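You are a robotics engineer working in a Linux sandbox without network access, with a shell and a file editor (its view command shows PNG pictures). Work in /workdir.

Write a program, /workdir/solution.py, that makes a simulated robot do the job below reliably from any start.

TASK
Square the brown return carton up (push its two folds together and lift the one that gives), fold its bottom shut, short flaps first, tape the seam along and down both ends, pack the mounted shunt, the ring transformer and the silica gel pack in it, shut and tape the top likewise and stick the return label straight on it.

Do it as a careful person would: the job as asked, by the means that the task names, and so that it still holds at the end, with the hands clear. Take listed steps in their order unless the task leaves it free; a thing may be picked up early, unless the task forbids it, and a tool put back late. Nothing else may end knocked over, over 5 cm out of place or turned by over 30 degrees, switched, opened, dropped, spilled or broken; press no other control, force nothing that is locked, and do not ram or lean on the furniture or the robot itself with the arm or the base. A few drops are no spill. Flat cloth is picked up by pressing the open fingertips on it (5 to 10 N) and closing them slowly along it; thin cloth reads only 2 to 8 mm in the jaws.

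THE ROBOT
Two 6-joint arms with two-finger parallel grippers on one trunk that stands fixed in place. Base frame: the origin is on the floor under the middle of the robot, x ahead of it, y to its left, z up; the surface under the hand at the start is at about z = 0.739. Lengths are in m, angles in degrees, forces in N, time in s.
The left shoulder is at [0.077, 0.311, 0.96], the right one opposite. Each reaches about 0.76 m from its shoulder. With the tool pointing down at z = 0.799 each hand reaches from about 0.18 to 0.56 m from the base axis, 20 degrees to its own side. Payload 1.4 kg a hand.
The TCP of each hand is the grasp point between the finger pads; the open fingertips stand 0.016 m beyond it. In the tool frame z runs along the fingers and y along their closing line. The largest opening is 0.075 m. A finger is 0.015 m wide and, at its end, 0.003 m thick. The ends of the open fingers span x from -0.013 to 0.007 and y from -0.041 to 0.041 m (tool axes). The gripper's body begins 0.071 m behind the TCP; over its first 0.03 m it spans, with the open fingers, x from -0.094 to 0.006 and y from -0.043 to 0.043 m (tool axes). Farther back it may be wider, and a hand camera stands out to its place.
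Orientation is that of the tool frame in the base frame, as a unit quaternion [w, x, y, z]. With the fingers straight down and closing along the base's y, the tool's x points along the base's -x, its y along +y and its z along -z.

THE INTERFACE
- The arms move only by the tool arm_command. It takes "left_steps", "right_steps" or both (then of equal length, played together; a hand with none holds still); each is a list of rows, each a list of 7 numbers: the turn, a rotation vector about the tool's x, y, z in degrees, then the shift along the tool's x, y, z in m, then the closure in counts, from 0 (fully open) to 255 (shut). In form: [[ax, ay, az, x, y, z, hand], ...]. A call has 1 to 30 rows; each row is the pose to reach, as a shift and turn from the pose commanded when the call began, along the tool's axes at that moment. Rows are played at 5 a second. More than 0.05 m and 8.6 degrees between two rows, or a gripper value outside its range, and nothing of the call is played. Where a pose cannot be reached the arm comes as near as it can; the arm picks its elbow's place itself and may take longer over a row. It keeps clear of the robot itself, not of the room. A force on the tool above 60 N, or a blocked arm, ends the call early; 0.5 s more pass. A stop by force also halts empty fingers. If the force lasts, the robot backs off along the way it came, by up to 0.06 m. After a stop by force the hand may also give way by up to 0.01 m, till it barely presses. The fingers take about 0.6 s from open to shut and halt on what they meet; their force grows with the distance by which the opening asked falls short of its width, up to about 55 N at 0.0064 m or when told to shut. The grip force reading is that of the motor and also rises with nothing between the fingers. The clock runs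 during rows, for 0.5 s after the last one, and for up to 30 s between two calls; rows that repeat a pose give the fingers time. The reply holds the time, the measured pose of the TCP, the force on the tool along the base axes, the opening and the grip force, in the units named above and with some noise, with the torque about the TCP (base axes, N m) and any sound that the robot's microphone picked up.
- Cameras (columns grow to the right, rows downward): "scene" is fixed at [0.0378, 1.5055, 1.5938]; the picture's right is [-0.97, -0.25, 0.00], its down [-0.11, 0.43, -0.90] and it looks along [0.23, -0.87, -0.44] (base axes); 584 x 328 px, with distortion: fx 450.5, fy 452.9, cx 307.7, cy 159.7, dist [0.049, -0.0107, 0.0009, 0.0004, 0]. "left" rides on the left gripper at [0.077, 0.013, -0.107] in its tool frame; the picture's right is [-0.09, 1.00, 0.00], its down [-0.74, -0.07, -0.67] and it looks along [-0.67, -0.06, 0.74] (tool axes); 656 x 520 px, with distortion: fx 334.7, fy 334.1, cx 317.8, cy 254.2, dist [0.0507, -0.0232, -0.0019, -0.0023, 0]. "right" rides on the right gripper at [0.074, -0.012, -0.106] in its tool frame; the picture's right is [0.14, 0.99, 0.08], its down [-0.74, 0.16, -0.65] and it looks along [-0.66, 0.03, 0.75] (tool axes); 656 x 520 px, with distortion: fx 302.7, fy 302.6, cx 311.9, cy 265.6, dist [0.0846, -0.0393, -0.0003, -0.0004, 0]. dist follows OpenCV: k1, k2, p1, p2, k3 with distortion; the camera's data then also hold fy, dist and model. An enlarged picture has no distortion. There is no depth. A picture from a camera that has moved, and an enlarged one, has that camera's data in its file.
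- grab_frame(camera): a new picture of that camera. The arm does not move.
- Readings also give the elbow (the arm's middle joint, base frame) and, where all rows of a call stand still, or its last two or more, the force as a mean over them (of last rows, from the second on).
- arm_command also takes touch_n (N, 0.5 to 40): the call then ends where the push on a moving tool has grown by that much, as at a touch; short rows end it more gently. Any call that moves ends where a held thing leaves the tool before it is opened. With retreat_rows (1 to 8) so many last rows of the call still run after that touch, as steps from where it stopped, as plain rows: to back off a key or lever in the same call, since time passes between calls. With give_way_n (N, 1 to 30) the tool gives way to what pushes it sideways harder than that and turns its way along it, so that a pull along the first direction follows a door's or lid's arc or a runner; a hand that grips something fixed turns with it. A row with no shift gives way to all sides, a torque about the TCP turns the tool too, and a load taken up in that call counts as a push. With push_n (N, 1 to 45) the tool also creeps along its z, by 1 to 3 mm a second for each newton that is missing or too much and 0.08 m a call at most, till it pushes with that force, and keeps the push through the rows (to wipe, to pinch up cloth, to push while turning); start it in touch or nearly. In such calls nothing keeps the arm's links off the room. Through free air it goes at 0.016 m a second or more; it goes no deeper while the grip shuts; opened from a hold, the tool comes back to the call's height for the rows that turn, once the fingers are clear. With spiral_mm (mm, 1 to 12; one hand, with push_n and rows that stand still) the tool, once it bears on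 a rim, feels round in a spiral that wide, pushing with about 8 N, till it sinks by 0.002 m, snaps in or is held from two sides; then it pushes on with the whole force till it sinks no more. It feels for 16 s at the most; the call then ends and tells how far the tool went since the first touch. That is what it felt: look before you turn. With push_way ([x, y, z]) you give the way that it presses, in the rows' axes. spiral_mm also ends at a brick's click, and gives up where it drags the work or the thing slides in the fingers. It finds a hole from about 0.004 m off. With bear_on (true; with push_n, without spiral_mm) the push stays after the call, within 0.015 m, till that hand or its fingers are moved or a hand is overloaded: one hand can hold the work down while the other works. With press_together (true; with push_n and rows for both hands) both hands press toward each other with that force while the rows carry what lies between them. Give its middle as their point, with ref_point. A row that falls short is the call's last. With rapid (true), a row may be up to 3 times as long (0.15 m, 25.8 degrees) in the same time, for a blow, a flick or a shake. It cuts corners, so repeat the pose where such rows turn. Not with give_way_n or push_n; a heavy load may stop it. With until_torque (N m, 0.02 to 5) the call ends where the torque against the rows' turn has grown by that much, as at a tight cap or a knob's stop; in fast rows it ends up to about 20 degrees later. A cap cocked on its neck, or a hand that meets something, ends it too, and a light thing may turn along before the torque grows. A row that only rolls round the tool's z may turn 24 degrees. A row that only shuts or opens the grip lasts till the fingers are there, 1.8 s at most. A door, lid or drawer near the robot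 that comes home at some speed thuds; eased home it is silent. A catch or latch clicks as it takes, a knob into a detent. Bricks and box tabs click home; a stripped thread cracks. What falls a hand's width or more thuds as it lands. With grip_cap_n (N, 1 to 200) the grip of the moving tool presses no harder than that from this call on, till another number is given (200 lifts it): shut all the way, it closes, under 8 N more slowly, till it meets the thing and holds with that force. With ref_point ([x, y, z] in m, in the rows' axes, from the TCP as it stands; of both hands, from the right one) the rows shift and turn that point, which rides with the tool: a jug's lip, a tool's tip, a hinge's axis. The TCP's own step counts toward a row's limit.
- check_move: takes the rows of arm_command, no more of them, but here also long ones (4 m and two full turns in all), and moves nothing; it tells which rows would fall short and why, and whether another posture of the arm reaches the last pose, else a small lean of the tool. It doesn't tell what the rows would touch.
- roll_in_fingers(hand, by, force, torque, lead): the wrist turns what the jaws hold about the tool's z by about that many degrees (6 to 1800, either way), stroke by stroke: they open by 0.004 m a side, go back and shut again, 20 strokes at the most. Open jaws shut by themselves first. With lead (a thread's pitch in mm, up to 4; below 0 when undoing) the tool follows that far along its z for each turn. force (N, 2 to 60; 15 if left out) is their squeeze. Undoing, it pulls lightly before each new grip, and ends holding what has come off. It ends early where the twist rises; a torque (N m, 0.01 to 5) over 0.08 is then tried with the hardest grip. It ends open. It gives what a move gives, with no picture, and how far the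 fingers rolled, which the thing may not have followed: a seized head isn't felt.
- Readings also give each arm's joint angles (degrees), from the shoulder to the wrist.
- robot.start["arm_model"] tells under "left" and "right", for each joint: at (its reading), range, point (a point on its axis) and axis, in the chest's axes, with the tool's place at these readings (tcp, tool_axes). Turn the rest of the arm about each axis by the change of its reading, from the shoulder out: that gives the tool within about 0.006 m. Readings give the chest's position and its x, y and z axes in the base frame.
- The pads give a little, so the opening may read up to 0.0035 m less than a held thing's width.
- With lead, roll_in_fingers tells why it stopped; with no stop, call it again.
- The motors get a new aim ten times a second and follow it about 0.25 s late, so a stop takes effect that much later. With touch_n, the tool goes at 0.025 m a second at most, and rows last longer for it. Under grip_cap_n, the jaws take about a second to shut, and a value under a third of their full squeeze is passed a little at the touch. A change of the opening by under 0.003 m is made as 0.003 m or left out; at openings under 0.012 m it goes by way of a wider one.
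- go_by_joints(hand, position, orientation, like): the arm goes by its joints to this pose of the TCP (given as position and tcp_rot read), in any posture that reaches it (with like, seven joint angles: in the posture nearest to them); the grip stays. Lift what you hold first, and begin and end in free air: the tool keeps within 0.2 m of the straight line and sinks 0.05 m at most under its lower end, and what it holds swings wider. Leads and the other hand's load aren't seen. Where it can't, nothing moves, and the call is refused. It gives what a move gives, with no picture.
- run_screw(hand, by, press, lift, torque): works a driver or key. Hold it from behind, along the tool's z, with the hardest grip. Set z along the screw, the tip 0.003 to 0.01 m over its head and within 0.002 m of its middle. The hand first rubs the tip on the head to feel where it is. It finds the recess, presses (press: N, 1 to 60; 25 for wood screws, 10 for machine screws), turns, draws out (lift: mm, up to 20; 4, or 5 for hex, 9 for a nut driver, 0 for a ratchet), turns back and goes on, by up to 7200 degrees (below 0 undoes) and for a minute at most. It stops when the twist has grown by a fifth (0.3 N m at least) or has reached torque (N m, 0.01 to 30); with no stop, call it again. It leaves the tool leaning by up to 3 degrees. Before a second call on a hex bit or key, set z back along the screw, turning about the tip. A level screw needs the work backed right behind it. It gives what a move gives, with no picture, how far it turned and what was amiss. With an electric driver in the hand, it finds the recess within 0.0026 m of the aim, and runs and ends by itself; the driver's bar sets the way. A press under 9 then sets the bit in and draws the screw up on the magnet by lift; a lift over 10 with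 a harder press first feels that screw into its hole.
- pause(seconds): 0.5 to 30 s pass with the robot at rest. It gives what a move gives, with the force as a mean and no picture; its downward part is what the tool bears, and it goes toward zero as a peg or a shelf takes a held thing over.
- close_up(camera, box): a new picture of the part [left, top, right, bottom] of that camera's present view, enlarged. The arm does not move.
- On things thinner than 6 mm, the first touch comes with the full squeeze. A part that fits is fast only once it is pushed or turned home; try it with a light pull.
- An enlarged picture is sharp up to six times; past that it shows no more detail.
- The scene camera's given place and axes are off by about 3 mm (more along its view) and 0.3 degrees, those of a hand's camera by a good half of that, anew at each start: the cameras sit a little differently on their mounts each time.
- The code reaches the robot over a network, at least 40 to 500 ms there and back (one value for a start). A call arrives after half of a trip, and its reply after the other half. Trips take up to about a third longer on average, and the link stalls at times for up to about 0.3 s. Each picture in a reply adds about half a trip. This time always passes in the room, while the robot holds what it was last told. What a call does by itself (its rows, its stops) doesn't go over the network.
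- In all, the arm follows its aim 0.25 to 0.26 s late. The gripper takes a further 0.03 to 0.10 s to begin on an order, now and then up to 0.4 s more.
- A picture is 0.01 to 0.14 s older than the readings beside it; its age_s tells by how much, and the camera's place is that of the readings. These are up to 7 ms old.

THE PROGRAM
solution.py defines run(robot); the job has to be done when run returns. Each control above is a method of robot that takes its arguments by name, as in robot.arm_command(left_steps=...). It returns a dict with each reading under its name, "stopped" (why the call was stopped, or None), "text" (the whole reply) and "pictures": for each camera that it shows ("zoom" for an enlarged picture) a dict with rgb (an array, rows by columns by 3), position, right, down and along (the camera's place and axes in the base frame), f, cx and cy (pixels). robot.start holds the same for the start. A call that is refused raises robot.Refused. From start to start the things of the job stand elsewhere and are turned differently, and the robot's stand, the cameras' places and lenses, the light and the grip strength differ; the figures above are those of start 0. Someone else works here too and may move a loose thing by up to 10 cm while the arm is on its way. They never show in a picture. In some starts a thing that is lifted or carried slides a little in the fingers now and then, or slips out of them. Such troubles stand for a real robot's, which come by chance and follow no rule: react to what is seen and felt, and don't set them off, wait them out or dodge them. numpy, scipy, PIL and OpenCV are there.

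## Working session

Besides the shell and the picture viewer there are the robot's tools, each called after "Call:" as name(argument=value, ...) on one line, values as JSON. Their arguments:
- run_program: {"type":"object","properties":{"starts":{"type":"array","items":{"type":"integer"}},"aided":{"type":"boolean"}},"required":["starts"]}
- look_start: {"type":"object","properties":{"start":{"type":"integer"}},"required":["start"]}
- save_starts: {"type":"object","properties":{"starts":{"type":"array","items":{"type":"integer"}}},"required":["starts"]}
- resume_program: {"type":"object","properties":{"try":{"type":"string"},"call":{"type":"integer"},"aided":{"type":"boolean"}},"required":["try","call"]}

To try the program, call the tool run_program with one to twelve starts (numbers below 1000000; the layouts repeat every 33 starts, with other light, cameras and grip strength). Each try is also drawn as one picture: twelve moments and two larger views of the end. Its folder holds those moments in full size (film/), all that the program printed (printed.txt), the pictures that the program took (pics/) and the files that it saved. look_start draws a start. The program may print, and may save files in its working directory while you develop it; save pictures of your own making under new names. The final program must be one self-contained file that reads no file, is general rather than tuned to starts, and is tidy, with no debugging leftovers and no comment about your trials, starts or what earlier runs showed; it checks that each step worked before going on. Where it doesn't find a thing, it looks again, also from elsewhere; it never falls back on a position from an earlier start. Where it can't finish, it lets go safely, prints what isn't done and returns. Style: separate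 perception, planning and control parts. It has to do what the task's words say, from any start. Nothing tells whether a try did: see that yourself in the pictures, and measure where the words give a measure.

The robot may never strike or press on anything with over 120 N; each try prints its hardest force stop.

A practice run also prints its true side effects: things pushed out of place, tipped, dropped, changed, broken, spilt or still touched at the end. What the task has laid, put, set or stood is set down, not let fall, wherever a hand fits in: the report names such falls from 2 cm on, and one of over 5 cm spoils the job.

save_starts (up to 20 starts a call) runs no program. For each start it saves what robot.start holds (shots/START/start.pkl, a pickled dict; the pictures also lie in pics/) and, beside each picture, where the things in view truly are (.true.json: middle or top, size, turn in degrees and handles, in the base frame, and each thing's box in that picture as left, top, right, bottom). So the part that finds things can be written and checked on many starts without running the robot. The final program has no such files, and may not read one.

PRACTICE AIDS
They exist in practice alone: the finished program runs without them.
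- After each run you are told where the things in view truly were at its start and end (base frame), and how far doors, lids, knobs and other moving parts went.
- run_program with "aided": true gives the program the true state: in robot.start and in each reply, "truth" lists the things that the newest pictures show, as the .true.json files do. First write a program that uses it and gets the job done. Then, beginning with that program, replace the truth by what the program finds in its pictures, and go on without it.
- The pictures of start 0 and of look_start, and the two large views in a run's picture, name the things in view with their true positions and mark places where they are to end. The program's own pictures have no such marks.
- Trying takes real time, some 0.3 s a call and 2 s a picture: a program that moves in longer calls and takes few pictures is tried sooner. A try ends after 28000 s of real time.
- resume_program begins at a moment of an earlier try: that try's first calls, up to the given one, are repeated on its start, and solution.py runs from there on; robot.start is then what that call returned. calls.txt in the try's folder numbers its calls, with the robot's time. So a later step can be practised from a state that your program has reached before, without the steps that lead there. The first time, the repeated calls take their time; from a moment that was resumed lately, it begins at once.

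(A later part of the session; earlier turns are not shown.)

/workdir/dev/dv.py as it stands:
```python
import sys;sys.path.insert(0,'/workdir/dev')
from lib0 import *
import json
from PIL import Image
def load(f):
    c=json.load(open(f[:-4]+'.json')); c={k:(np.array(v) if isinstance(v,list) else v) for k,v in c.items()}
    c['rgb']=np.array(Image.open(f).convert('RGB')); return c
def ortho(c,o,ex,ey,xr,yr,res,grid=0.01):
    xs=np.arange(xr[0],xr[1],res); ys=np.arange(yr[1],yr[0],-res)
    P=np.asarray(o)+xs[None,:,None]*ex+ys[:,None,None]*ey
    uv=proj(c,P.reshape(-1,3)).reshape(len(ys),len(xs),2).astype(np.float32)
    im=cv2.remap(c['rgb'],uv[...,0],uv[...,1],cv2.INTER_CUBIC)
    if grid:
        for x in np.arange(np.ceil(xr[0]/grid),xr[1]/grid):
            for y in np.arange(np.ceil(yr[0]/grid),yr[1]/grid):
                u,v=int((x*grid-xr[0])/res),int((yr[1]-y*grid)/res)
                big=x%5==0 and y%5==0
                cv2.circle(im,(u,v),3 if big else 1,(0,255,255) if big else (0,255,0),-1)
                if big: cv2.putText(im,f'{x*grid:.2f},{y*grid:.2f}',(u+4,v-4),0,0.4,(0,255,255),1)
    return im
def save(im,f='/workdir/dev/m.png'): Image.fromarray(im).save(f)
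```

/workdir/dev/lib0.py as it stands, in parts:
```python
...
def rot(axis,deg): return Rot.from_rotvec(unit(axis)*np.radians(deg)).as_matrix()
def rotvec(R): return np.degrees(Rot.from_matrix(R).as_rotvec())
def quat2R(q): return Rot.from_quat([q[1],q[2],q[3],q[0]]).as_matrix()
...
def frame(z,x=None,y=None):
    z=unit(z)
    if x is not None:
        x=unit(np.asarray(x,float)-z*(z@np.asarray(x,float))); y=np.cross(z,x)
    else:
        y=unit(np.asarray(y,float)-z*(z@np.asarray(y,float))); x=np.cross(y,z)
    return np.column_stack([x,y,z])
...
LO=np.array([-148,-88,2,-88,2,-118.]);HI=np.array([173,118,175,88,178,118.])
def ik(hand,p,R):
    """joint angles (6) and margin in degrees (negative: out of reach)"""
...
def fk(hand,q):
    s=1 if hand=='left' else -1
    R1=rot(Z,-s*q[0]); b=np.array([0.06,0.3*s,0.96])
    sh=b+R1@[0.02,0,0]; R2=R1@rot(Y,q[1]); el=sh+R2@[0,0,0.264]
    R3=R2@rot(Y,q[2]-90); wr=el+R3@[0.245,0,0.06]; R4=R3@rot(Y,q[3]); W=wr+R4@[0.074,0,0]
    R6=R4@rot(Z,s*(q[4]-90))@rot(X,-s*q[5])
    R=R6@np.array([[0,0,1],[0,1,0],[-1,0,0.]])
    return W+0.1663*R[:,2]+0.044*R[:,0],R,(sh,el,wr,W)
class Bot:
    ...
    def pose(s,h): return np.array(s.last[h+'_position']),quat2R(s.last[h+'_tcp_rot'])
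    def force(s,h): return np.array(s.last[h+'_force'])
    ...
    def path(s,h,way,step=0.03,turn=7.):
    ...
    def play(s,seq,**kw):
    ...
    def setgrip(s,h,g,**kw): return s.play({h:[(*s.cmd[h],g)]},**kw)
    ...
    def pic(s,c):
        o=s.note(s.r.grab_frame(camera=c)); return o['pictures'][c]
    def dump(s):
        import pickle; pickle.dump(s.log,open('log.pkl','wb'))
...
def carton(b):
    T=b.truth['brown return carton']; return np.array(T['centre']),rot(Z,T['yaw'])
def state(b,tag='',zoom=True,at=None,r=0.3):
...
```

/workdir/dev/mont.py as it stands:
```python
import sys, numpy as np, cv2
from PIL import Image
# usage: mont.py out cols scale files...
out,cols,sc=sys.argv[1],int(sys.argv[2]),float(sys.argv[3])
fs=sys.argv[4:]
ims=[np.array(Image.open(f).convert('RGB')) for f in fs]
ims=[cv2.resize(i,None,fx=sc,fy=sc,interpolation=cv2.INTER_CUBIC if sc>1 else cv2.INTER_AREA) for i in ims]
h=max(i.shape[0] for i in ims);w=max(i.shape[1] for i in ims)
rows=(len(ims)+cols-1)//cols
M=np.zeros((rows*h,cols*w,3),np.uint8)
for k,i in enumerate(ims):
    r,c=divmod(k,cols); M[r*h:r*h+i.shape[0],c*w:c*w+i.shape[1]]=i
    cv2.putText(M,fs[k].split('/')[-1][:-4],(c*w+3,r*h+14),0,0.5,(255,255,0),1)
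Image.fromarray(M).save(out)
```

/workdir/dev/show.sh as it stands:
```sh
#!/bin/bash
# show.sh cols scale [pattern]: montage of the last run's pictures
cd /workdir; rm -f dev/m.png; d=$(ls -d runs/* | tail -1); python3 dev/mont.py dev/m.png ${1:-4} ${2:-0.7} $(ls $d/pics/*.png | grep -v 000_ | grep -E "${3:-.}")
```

```bash
cd /workdir; head -29 $(ls -d runs/* | tail -1)/printed.txt
```

```text
0 2.1 [-0.04  1.38 -0.89  0.91  0.67  0.69] [-0.04  1.38 -0.89  0.91  0.67  0.69] [4.9 1.5 0.2]
1 3.1 [-0.37  0.34 -0.63 -0.15 -0.14 -0.2 ] [0.63 1.34 0.37 0.85 0.86 0.8 ] [ 3.  -0.2  0.6]
2 4.1 [-0.37 -0.61 -0.63 -0.76 -0.74 -0.92] [1.63 1.39 1.37 1.24 1.26 1.08] [ 0.8 -0.4  1.7]
3 5.0 [-0.26 -1.02 -0.4  -0.83 -0.7  -0.96] [2.74 1.98 2.6  2.17 2.3  2.04] [ 0.1 -0.4  2.2]
4 6.0 [-0.25 -0.79 -0.59 -0.86 -0.73 -0.92] [3.75 3.21 3.41 3.14 3.27 3.08] [ 0.5 -0.8  1.1]
4 7.0 [-0.28 -0.77 -0.56 -0.75 -0.65 -0.85] [3.72 3.23 3.44 3.25 3.35 3.15] [1.  0.4 1.9]
4 7.9 [-0.28 -0.77 -0.56 -0.75 -0.65 -0.85] [3.72 3.23 3.44 3.25 3.35 3.15] [ 0.6 -0.7  1.6]
3.5 8.8 [ 0.04 -0.27 -0.07 -0.25 -0.18 -0.52] [3.54 3.23 3.43 3.25 3.32 2.98] [ 0.3 -0.1  0. ]
3 9.8 [0.38 0.08 0.5  0.2  0.23 0.05] [3.38 3.08 3.5  3.2  3.23 3.05] [ 0.   0.3 -0.4]
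2.5 10.8 [0.37 0.66 0.91 0.48 0.64 0.4 ] [2.87 3.16 3.41 2.98 3.14 2.9 ] [ 0.2  0.3 -1.2]
2 11.9 [0.48 1.15 0.85 0.8  0.96 0.9 ] [2.48 3.15 2.85 2.8  2.96 2.9 ] [-0.1  1.  -2.1]
1 12.9 [0.35 1.31 0.63 0.85 0.92 0.9 ] [1.35 2.31 1.63 1.85 1.92 1.9 ] [ 0.5  1.  -2.8]
0 13.8 [0.5  1.02 1.04 0.68 1.04 0.86] [0.5  1.02 1.04 0.68 1.04 0.86] [-0.8  0.2 -2.7]
-1 14.8 [0.48 1.27 0.52 1.13 1.   0.94] [-0.52  0.27 -0.48  0.13 -0.   -0.06] [ 0.1 -0.3 -2.6]
-2 15.7 [0.09 1.14 0.99 1.03 0.56 0.55] [-1.91 -0.86 -1.01 -0.97 -1.44 -1.45] [ 0.4  0.3 -2.6]
-2 16.7 [0.18 1.11 0.86 0.91 0.51 0.56] [-1.82 -0.89 -1.14 -1.09 -1.49 -1.44] [-0.5  1.  -2.4]
-2 17.6 [0.18 1.11 0.86 0.91 0.51 0.56] [-1.82 -0.89 -1.14 -1.09 -1.49 -1.44] [ 0.   0.9 -1.9]
-1.5 18.6 [-0.03  0.72  0.29  0.45 -0.09  0.01] [-1.53 -0.78 -1.21 -1.05 -1.59 -1.49] [ 0.8 -0.8 -0.1]
-1 19.6 [-0.27  0.21 -0.13 -0.1  -0.4  -0.39] [-1.27 -0.79 -1.13 -1.1  -1.4  -1.39] [ 1.4 -0.6  0.1]
-0.5 20.6 [-0.26 -0.33 -0.5  -0.69 -0.38 -0.48] [-0.76 -0.83 -1.   -1.19 -0.88 -0.98] [ 2.  -0.7  1.3]
0 21.5 [-0.39 -0.73 -0.53 -0.87 -0.84 -0.68] [-0.39 -0.73 -0.53 -0.87 -0.84 -0.68] [-0.1 -1.   1.1]
0.5 22.4 [-0.31 -1.02 -0.49 -0.88 -0.73 -0.8 ] [ 0.19 -0.52  0.01 -0.38 -0.23 -0.3 ] [-0.9 -0.2  1.6]
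1 23.3 [-0.22 -0.94 -0.56 -0.78 -0.49 -0.82] [0.78 0.06 0.44 0.22 0.51 0.18] [-1.  -0.8  1.9]
2 24.4 [-0.3  -0.94 -0.52 -0.69 -0.67 -0.61] [1.7  1.06 1.48 1.31 1.33 1.39] [-0.8 -1.5  1.2]
pause [-0.2  -0.86 -0.37 -0.54 -0.48 -0.34]
pause [-0.2  -0.86 -0.37 -0.54 -0.48 -0.34]
pause [-0.2  -0.86 -0.37 -0.54 -0.48 -0.34]
pause [-0.2  -0.86 -0.37 -0.54 -0.48 -0.34]
0 37.6 [ 0.15 -1.14  1.    0.97  0.63  0.57] [ 0.15 -1.14  1.    0.97  0.63  0.57] [-5.7 -0.8  0.7]
```

```bash
cd /workdir
cat >> dev/lib0.py <<'EOF'
BAND=np.array([.32,1.1,.72,.85,.72,.72]); BIAS=np.array([0,.12,.12,0.05,0,0])
class Bot2(Bot):
    def __init__(s,robot):
        super().__init__(robot); s.des=dict(s.cmd)
    def joints(s,h,p,R):
        o=super().joints(h,p,R); s.des[h]=s.cmd[h]; return o
    def comp(s,h,way,step,turn,hold):
        c=s.cmd[h]; s.cmd[h]=s.des[h]; path=s.path(h,way,step,turn); s.cmd[h]=c
        qa=ik(h,*s.des[h])[0] if s.contact.get(h) else ik(h,*s.pose(h))[0]
        off=np.clip(ik(h,*c)[0]-qa+BIAS,-BAND,BAND); out=[]
        for p,R,g in path:
            q,m=ik(h,p,R)
            if m<0: print('UNREACHABLE',h,q,m,p)
            e=q-qa; mv=np.abs(e)>0.15
            off=np.where(mv,BAND*np.sign(e),off*0.7); qa=np.where(mv,q,qa)
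            pp,RR,_=fk(h,np.clip(qa+off-BIAS,LO+.3,HI-.3)); out.append((pp,RR,g))
        s.des[h]=path[-1][:2]
        return out+out[-1:]*hold
    contact={}
    def split(s,seq):
        n=max(len(v) for v in seq.values()); seq={h:v+[v[-1]]*(n-len(v)) for h,v in seq.items()}
        prev={h:(*s.cmd[h],0) for h in seq}; out={h:[] for h in seq}
        for k in range(n):
            m=max(int(np.ceil(max(np.linalg.norm(v[k][0]-prev[h][0])/0.048,np.linalg.norm(rotvec(prev[h][1].T@v[k][1]))/8.3,1e-6))) for h,v in seq.items())
            for h,v in seq.items():
                p0,R0,_=prev[h]; p,R,g=v[k]; rv=np.radians(rotvec(R0.T@R))
                out[h]+=[(p0+(p-p0)*j/m,R0@Rot.from_rotvec(rv*j/m).as_matrix(),g) for j in range(1,m+1)]; prev[h]=v[k]
        return out
    def go(s,h,*way,step=0.025,turn=5.,hold=1,**kw):
        return s.go2({h:way},step,turn,hold,**kw)
    def go2(s,ways,step=0.025,turn=5.,hold=1,**kw):
        o=s.play(s.split({h:s.comp(h,w,step,turn,hold) for h,w in ways.items()}),**kw)
        if o['stopped']:
            for h in ways: s.des[h]=s.pose(h)
        return o
    def fine(s,h,*way,tol=0.002,n=3,**kw):
        o=s.go(h,*way,**kw)
        for i in range(n):
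            if np.linalg.norm(s.pose(h)[0]-s.des[h][0])<tol: break
            o=s.go(h,s.des[h])
        return o
    def touch(s,h,d,dist,f=3.):
        p,R=s.des[h]; s.go(h,(p+d*0.006,R),step=0.003,hold=0)
        o=s.go(h,(p+d*dist,R),step=0.004,hold=0,touch_n=f); return bool(o['stopped'])
    def hand(s,h,g,**kw): return s.setgrip(h,g,**kw)
    def rep(s,h,tag=''):
        p,R=s.pose(h); pc,Rc=s.des[h]
        print(tag,h[0],'t',s.last['time'],'p',p,'e',np.round((p-pc)*1e3,1),'r',np.round(rotvec(R@Rc.T),1),'F',s.force(h),'w',s.last[h+'_grip_width'])
EOF
cat > dev/e1.py <<'EOF'
def run(robot):
    b=Bot2(robot); o,C=carton(b); o[2]-=0.002; ex,ey=C[:,0],C[:,1]
    def tool(d,el): return rot(ex,20)@frame(d*np.cos(np.radians(el))-Z*np.sin(np.radians(el)),x=-ey)
    def tcp(tip,R,w=0.039):   # lower finger tip -> tcp
        s=-np.sign(R[2,1]); return tip-R@[-0.002,w*s,0.016]
    RL=tool(ex,50); RR=tool(-ex,55)
    o=o-ey*0.02; tl=o-ex*0.135; tr=o+ex*0.28
    b.joints('left',tcp(tl+Z*0.1,RL,0),RL); b.joints('right',tcp(tr+Z*0.1,RR),RR); b.hand('left',255)
    for h,t,R,w in (('left',tl,RL,0),('right',tr,RR,.039)):
        b.go(h,(tcp(t+Z*0.025,R,w),R)); b.rep(h)
        b.touch(h,-Z,0.045); b.rep(h,'touch')
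        print('tip',b.pose(h)[0]-tcp(t,b.pose(h)[1],w))
        b.fine(h,(b.pose(h)[0]+Z*0.002,b.pose(h)[1]),tol=0.001); b.rep(h,'up')
    pl,RL=b.des['left']; pr,RR=b.des['right']; dz=(pr-tcp(tr,RR))[2]*Z
    b.go2({'left':[(pl+ex*0.03,RL)],'right':[(pr-ex*0.035,RR)]},step=0.004); b.rep('left');b.rep('right')
    b.contact={'left':1,'right':1}
    state(b,'in'); b.pic('right')
    def arc(th):
        a=np.radians(th); s=0.135-0.015*min(1,th/90)
        return tcp(o+ex*(0.11+s*np.cos(a))+Z*s*np.sin(a),RR)+dz
    th0=0
    for th in (15,35,60,90):
        b.go('right',*[(arc(t),RR) for t in np.linspace(th0,th,6)[1:]],step=0.01); th0=th; b.rep('left');b.rep('right'); state(b,th)
    b.go('right',*[(arc(t)+ex*0.02+Z*0.01,RR) for t in np.linspace(90,40,8)],step=0.01); state(b,'released')
    b.dump()
EOF
cat dev/lib0.py dev/e1.py > solution.py
```

```text
(no output)
```

Call:
run_program(starts=[9], aided=true)

```text
start 9: the program ran to its end; ended at 39 s after 27 calls; force stops 0; side effects: none; picture: runs/013_start9/film.png
truly, at the start (base frame, m): brown return carton middle [0.489, 0.125, 0.747], turned -80.0 degrees; mounted shunt middle [0.491, 0.417, 0.76], turned -88.0 degrees; brown return carton inside top [0.441, 0.117, 0.824], turned -80.0 degrees; ring transformer middle [0.707, 0.185, 0.764], turned -98.0 degrees; silica gel pack middle [0.705, 0.329, 0.761], turned 49.0 degrees; return label middle [0.583, -0.429, 0.821], turned -127.0 degrees; brown return carton back bottom flap middle [0.423, -0.038, 0.757], turned to 0.0 degrees (shut 90.0, open 0.0); brown return carton left bottom flap middle [0.395, 0.145, 0.754], turned to 0.0 degrees (shut 90.0, open 0.0); brown return carton front bottom flap middle [0.397,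 0.109, 0.747], turned to 0.0 degrees (shut 90.0, open 0.0); brown return carton back wall middle [0.515, -0.022, 0.757], turned to 178.0 degrees (shut 90.0, open 0.0); brown return carton left wall middle [0.483, 0.16, 0.754], turned to 2.0 degrees (shut 90.0, open 0.0); brown return carton left top flap middle [0.572, 0.175, 0.754], turned to 0.0 degrees (shut 90.0, open 0.0); brown return carton back top flap middle [0.608, -0.006, 0.757], turned to 0.0 degrees (shut 90.0, open 0.0); brown return carton front top flap middle [0.582, 0.142, 0.747], turned to 0.0 degrees (shut 90.0, open 0.0); red tape gun middle [0.594, -0.266, 0.775], turned -14.0 degrees
truly, at the end (base frame, m): brown return carton middle [0.501, 0.15, 0.747], turned -82.0 degrees; mounted shunt middle [0.491, 0.417, 0.76], turned -88.0 degrees; brown return carton inside top [0.452, 0.143, 0.824], turned -82.0 degrees; ring transformer middle [0.707, 0.185, 0.764], turned -98.0 degrees; silica gel pack middle [0.705, 0.329, 0.761], turned 49.0 degrees; brown return carton left wall middle [0.496, 0.185, 0.754], turned to 2.0 degrees (shut 90.0, open 0.0); brown return carton left bottom flap middle [0.407, 0.172, 0.754], turned to 0.2 degrees (shut 90.0, open 0.0); brown return carton right wall middle [0.527, -0.033, 0.75], turned to 2.0 degrees (shut 90.0, open 0.0); brown return carton right bottom flap middle [0.437, -0.046, 0.75], turned to 0.1 degrees (shut 90.0, open 0.0); brown return carton front bottom flap middle [0.408, 0.137, 0.747], turned to -0.0 degrees (shut 90.0, open 0.0); brown return carton left top flap middle [0.585, 0.197, 0.754], turned to 0.2 degrees (shut 90.0, open 0.0); brown return carton back wall middle [0.522, 0.002, 0.757], turned to 178.0 degrees (shut 90.0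, open 0.0); brown return carton back bottom flap middle [0.429, -0.012, 0.756], turned to 0.3 degrees (shut 90.0, open 0.0); brown return carton front top flap middle [0.594, 0.163, 0.747], turned to -0.0 degrees (shut 90.0, open 0.0); brown return carton right top flap middle [0.616, -0.021, 0.75], turned to 0.1 degrees (shut 90.0, open 0.0); brown return carton back top flap middle [0.615, 0.015, 0.756], turned to 0.3 degrees (shut 90.0, open 0.0)
truly, parts that move: brown return carton back bottom flap turns from 90 (shut) to 0 (open) degrees: 0 at the start, 0 to 0.3 on the way, 0.3 at the end; brown return carton left bottom flap turns from 90 (shut) to 0 (open) degrees: 0 at the start, 0 to 0.2 on the way, 0.2 at the end; brown return carton front bottom flap turns from 90 (shut) to 0 (open) degrees: 0 at the start, 0 to 0 on the way, -0 at the end; brown return carton back wall turns from 90 (shut) to 0 (open) degrees: 178 at the start, 178 to 178 on the way, 178 at the end; brown return carton left wall turns from 90 (shut) to 0 (open) degrees: 2 at the start, 2 to 2 on the way, 2 at the end; brown return carton left top flap turns from 90 (shut) to 0 (open) degrees: 0 at the start, 0 to 0.2 on the way, 0.2 at the end; brown return carton back top flap turns from 90 (shut) to 0 (open) degrees: 0 at the start, 0 to 0.3 on the way, 0.3 at the end; brown return carton front top flap turns from 90 (shut) to 0 (open) degrees: 0 at the start, 0 to 0 on the way, -0 at the end
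 1.4 2.7] w 0.0
tip [ 0.0004  0.001  -0.0007]
up l t 10.0 p [0.4385 0.2649 0.7562] e [ 0.   0.3 -0.9] r [0. 0. 0.] F [ 3.2  0.6 -3.1] w 0.0
 r t 11.5 p [ 0.4929 -0.1401  0.7981] e [-7.3 -5.9 -4.6] r [-1.1  1.7 -1.2] F [-0.6 -0.3  1.5] w 0.0749
STOPPED stopped in row 5 (right hand): the force on the tool changed by as muc
touch r t 14.8 p [ 0.495  -0.1388  0.7852] e [0. 0. 0.] r [0. 0. 0.] F [-1.2  0.1  2.3] w 0.0749
tip [-0.006  -0.0055  0.0077]
up r t 19.4 p [ 0.4962 -0.1409  0.7925] e [ 1.2 -2.1  5.3] r [-0.3 -0.4 -0.5] F [-1.4 -0.5  0.8] w 0.0749
 l t 22.4 p [0.4466 0.238  0.755 ] e [ 2.9  2.9 -2.1] r [ 0.  -0.4  0.6] F [-1.2  2.6  3.5] w 0.0
 r t 22.4 p [ 0.4875 -0.113   0.7869] e [-1.4 -8.7 -0.3] r [-1.6  0.8 -1.7] F [ 3.5 -0.6 -0.8] w 0.0749
STATE in [0.489, 0.125, 0.747] -80.0 0 {'Bb': 0.0, 'Bt': 0.0, 'bw': 178.0, 'Fb': 0.0, 'Ft': 0.0, 'Lb': 0.0, 'Lt': 0.0, 'lw': 2.0}
 l t 25.3 p [0.4466 0.238  0.755 ] e [ 2.9  2.9 -2.1] r [ 0.  -0.2  0.7] F [-0.9  2.1  3.5] w 0.0
 r t 25.3 p [ 0.4937 -0.1084  0.8155] e [  0.  -16.5  -6. ] r [-3.2  1.  -2.6] F [ 0.7 -2.5 -3.5] w 0.0749
STATE 15 [0.491, 0.126, 0.756] -79.0 4 {'Bb': 0.0, 'Bt': 0.0, 'bw': 178.0, 'Fb': 0.0, 'Lb': 0.0, 'Lt': 0.0, 'lw': 2.0, 'Rb': -0.0, 'Rt': -0.0, 'rw': 2.0}
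 l t 27.6 p [0.4466 0.2381 0.755 ] e [ 2.9  3.  -2.1] r [ 0.  -0.2  0.7] F [-0.5  3.1  4. ] w 0.0
 r t 27.6 p [ 0.4968 -0.0996  0.8517] e [  7.  -29.5  -9.6] r [-5.9  0.1 -4. ] F [ 0.9 -4.9 -2.9] w 0.0749
STATE 35 [0.492, 0.128, 0.767] -78.0 10 {'Bb': 0.0, 'Bt': 0.0, 'bw': 178.0, 'Fb': 0.0, 'Lb': 0.0, 'Lt': 0.0, 'lw': 2.0, 'Rb': -0.0, 'Rt': -0.0, 'rw': 2.0}
 l t 30.9 p [0.4469 0.239  0.7551] e [ 3.2  3.9 -2. ] r [ 0.  -0.1  1.3] F [-0.8  2.8  3.4] w 0.0
 r t 30.9 p [ 0.5044 -0.084   0.8802] e [ 22.1 -56.6 -15.3] r [-10.3  -1.8  -6.6] F [  0.2 -11.3  -0.5] w 0.0749
STATE 60 [0.495, 0.132, 0.777] -77.0 15 {'Bb': 0.0, 'Bt': 0.0, 'bw': 178.0, 'Fb': -0.0, 'Lb': 0.0, 'Lt': 0.0, 'lw': 2.0, 'Rb': -0.0, 'Rt': -0.0, 'rw': 2.0}
 l t 34.3 p [0.4601 0.2629 0.7557] e [16.4 27.8 -1.4] r [ 3.1 -2.4  4.7] F [-2.5  9.3  7.2] w 0.0
 r t 34.3 p [ 0.5163 -0.0444  0.9032] e [ 44.8 -78.5  -4. ] r [-12.9  -5.6  -9.4] F [ -4.3 -17.1   3. ] w 0.0749
STATE 90 [0.509, 0.161, 0.785] -77.0 20 {'Bb': 0.0, 'Bt': 0.0, 'bw': 178.0, 'Fb': -0.0, 'Lb': 0.0, 'Lt': 0.0, 'lw': 2.0, 'Rb': -0.0, 'Rt': -0.0, 'rw': 2.0}
STATE released [0.501, 0.15, 0.747] -82.0 0 {'Bb': 0.3, 'bw': 178.0, 'Fb': -0.0, 'Ft': -0.0, 'Lb': 0.2, 'Lt': 0.2, 'lw': 2.0, 'Rb': 0.1, 'Rt': 0.1, 'rw': 2.0}
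```

```bash
cd /workdir; head -14 $(ls -d runs/* | tail -1)/printed.txt; dev/show.sh 3 0.8 zoom
```

```text
 l t 5.3 p [0.4365 0.2656 0.7789] e [-1.6  2.  -1.9] r [0.4 0.4 0.1] F [-0.3 -0.2  1.9] w 0.0
STOPPED stopped in row 8 (left hand): the force on the tool changed by as much
touch l t 8.8 p [0.4385 0.2646 0.7551] e [0. 0. 0.] r [0. 0. 0.] F [0.6 1.4 2.7] w 0.0
tip [ 0.0004  0.001  -0.0007]
up l t 10.0 p [0.4385 0.2649 0.7562] e [ 0.   0.3 -0.9] r [0. 0. 0.] F [ 3.2  0.6 -3.1] w 0.0
 r t 11.5 p [ 0.4929 -0.1401  0.7981] e [-7.3 -5.9 -4.6] r [-1.1  1.7 -1.2] F [-0.6 -0.3  1.5] w 0.0749
STOPPED stopped in row 5 (right hand): the force on the tool changed by as muc
touch r t 14.8 p [ 0.495  -0.1388  0.7852] e [0. 0. 0.] r [0. 0. 0.] F [-1.2  0.1  2.3] w 0.0749
tip [-0.006  -0.0055  0.0077]
up r t 19.4 p [ 0.4962 -0.1409  0.7925] e [ 1.2 -2.1  5.3] r [-0.3 -0.4 -0.5] F [-1.4 -0.5  0.8] w 0.0749
 l t 22.4 p [0.4466 0.238  0.755 ] e [ 2.9  2.9 -2.1] r [ 0.  -0.4  0.6] F [-1.2  2.6  3.5] w 0.0
 r t 22.4 p [ 0.4875 -0.113   0.7869] e [-1.4 -8.7 -0.3] r [-1.6  0.8 -1.7] F [ 3.5 -0.6 -0.8] w 0.0749
STATE in [0.489, 0.125, 0.747] -80.0 0 {'Bb': 0.0, 'Bt': 0.0, 'bw': 178.0, 'Fb': 0.0, 'Ft': 0.0, 'Lb': 0.0, 'Lt': 0.0, 'lw': 2.0}
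 l t 25.3 p [0.4466 0.238  0.755 ] e [ 2.9  2.9 -2.1] r [ 0.  -0.2  0.7] F [-0.9  2.1  3.5] w 0.0
```

View /workdir/dev/m.png

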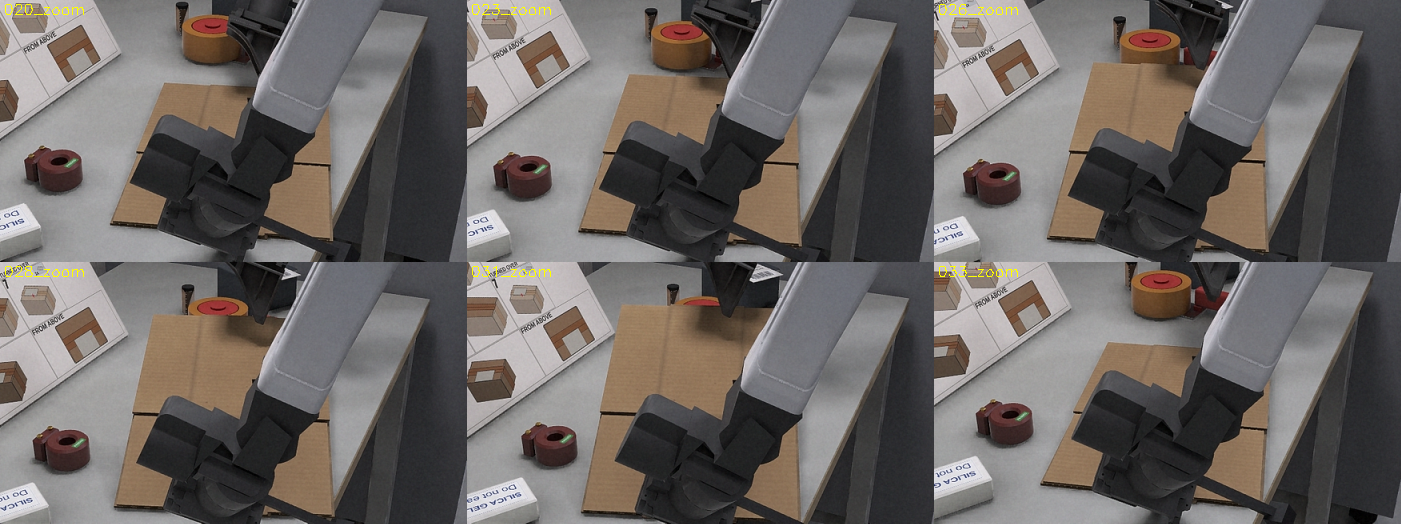

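```bash
cd /workdir/dev; cat > an2.py <<'EOF'
from dv import *
import pickle
def jac(h,q):
    p,R,_=fk(h,q);J=np.zeros((6,6))
    for i in range(6):
        e=np.zeros(6);e[i]=1e-3;p2,R2,_=fk(h,q+e);J[:3,i]=(p2-p)/np.radians(1e-3);J[3:,i]=rotvec(R2@R.T)/1e-3
    return J
for d in sys.argv[1:]:
  log=pickle.load(open(d+'/log.pkl','rb'))
  for h in ('left','right'):
    for i,(cmd,o,kw) in enumerate(log):
        if np.linalg.norm(o[h+'_force'])>9:
            qc,_=ik(h,*cmd[h]); q,_=ik(h,np.array(o[h+'_position']),quat2R(o[h+'_tcp_rot']))
            tau=jac(h,q).T@np.r_[o[h+'_force'],o[h+'_moment']]
            print(h[0],i,np.round(q-qc,1),np.round(tau,2),np.round(tau/np.radians(q-qc)),o[h+'_force'],o[h+'_moment'])
EOF
python3 an2.py ../runs/013_start9 ../runs/011_start9 ../runs/008_start17 | cut -c1-190
```

```text
l 16 [-3.1  0.  -0.9 -2.   2.6  0.1] [-3.69 -2.45 -1.04 -0.17  0.52 -0.07] [    69. -54538.     67.      5.     11.    -67.] [-2.5, 9.3, 7.2] [-0.11, -0.01, 0.06]
l 17 [-3.   0.1 -1.1 -1.7  2.6 -0.1] [-3.61 -2.67 -0.98 -0.06  0.53 -0.09] [   68. -2692.    51.     2.    12.    59.] [-3.0, 9.2, 8.2] [0.04, 0.06, 0.04]
r 15 [-4.1  0.4  0.6  2.1  9.8 -2.6] [-4.99  0.5   1.11  0.8   1.82 -0.62] [ 70.  75. 101.  22.  11.  14.] [0.2, -11.3, -0.5] [-0.24, -0.09, 0.07]
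r 16 [-5.8 -2.  -0.6  4.2 13.4 -4.2] [-6.59 -0.83  1.84  2.32  2.14 -0.87] [  65.   23. -186.   32.    9.   12.] [-4.3, -17.1, 3.0] [-0.36, -0.1, 0.11]
l 4 [-0.3 -2.1  0.5  2.  -0.3  0.1] [-0.56 -1.27  1.09  1.04 -0.52  0.18] [ 92.  36. 122.  30.  90.  96.] [-6.1, 2.1, 7.3] [0.0, 0.07, -0.01]
l 6 [-0.4 -2.   0.5  2.  -0.4  0.1] [-0.37 -1.53  1.07  1.07 -0.65  0.21] [ 55.  44. 130.  30.  83. 156.] [-6.4, 1.6, 8.2] [0.03, 0.05, 0.0]
l 7 [-0.4 -2.   0.5  2.  -0.4  0.1] [-0.21 -1.67  0.6   0.83 -0.68  0.24] [ 31.  48.  72.  24.  87. 181.] [-4.9, 1.0, 7.9] [0.03, 0.08, 0.01]
l 9 [-0.4 -2.   0.6  1.7 -0.6  0.2] [ 0.   -1.39  0.96  1.01 -0.71  0.24] [-0. 40. 89. 33. 74. 62.] [-5.5, 0.6, 7.6] [0.03, 0.12, -0.03]
l 10 [-4.3 -2.2 -0.3  6.  -0.  -0.9] [-5.85 -4.11 -0.51  0.68  0.52 -0.34] [   79.   107.   108.     6. -1440.    21.] [-8.4, 17.0, 15.1] [-0.05, -0.01, -0.22]
l 11 [-4.2 -2.2 -0.4  6.2  0.1 -0.9] [-5.66 -3.66 -0.21  0.79  0.6  -0.27] [ 78.  94.  34.   7. 240.  17.] [-8.4, 16.3, 14.0] [-0.03, 0.04, -0.14]
l 12 [-4.2 -2.2 -0.4  6.2  0.1 -0.9] [-5.7  -3.9  -0.44  0.7   0.59 -0.31] [ 78. 100.  71.   6. 236.  19.] [-8.1, 16.5, 14.5] [0.0, 0.04, -0.19]
l 13 [-4.2 -2.3 -0.4  6.2  0.1 -0.9] [-6.04 -3.9  -0.73  0.51  0.74 -0.31] [ 83.  99. 116.   5. 295.  19.] [-7.3, 17.2, 13.9] [-0.03, 0.02, -0.14]
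l 14 [-4.2 -2.3 -0.4  6.2  0.1 -0.9] [-6.22 -4.24 -0.66  0.64  0.67 -0.3 ] [ 85. 108. 106.   6. 266.  19.] [-8.2, 17.8, 15.4] [-0.02, 0.03, -0.15]
l 15 [-4.2 -2.3 -0.4  6.2  0.1 -0.9] [-5.43 -3.85 -0.28  0.78  0.49 -0.22] [ 74.  98.  45.   7. 193.  14.] [-8.4, 15.6, 14.6] [0.0, 0.03, -0.11]
r 9 [-0.  -2.8  0.3  2.   0.4  0.5] [ 0.19 -1.71  0.99  1.48 -0.44  0.23] [-322.   35.  188.   42.  -66.   25.] [-7.2, -2.1, 7.1] [-0.31, 0.06, -0.07]
r 10 [-3.  -2.6 -0.9  5.2  2.2 -0.9] [-3.8  -4.85 -1.68  0.55  0.66 -0.07] [ 72. 105. 111.   6.  17.   5.] [-2.0, -9.3, 12.8] [-0.66, 0.08, -0.04]
r 8 [-1.  -3.9  1.8  2.8 -0.7 -0.1] [ 0.67 -2.27  0.24  1.11 -0.62  0.1 ] [-40.  33.   8.  23.  47. -41.] [-5.8, 0.5, 7.5] [-0.37, -0.22, -0.07]
r 9 [-1.1 -4.9  1.7  2.8 -1.9  0.4] [ 0.36 -3.95 -0.52  1.2  -0.95  0.18] [-20.  47. -17.  24.  29.  28.] [-6.3, -0.2, 11.7] [-0.56, -0.32, -0.15]
```

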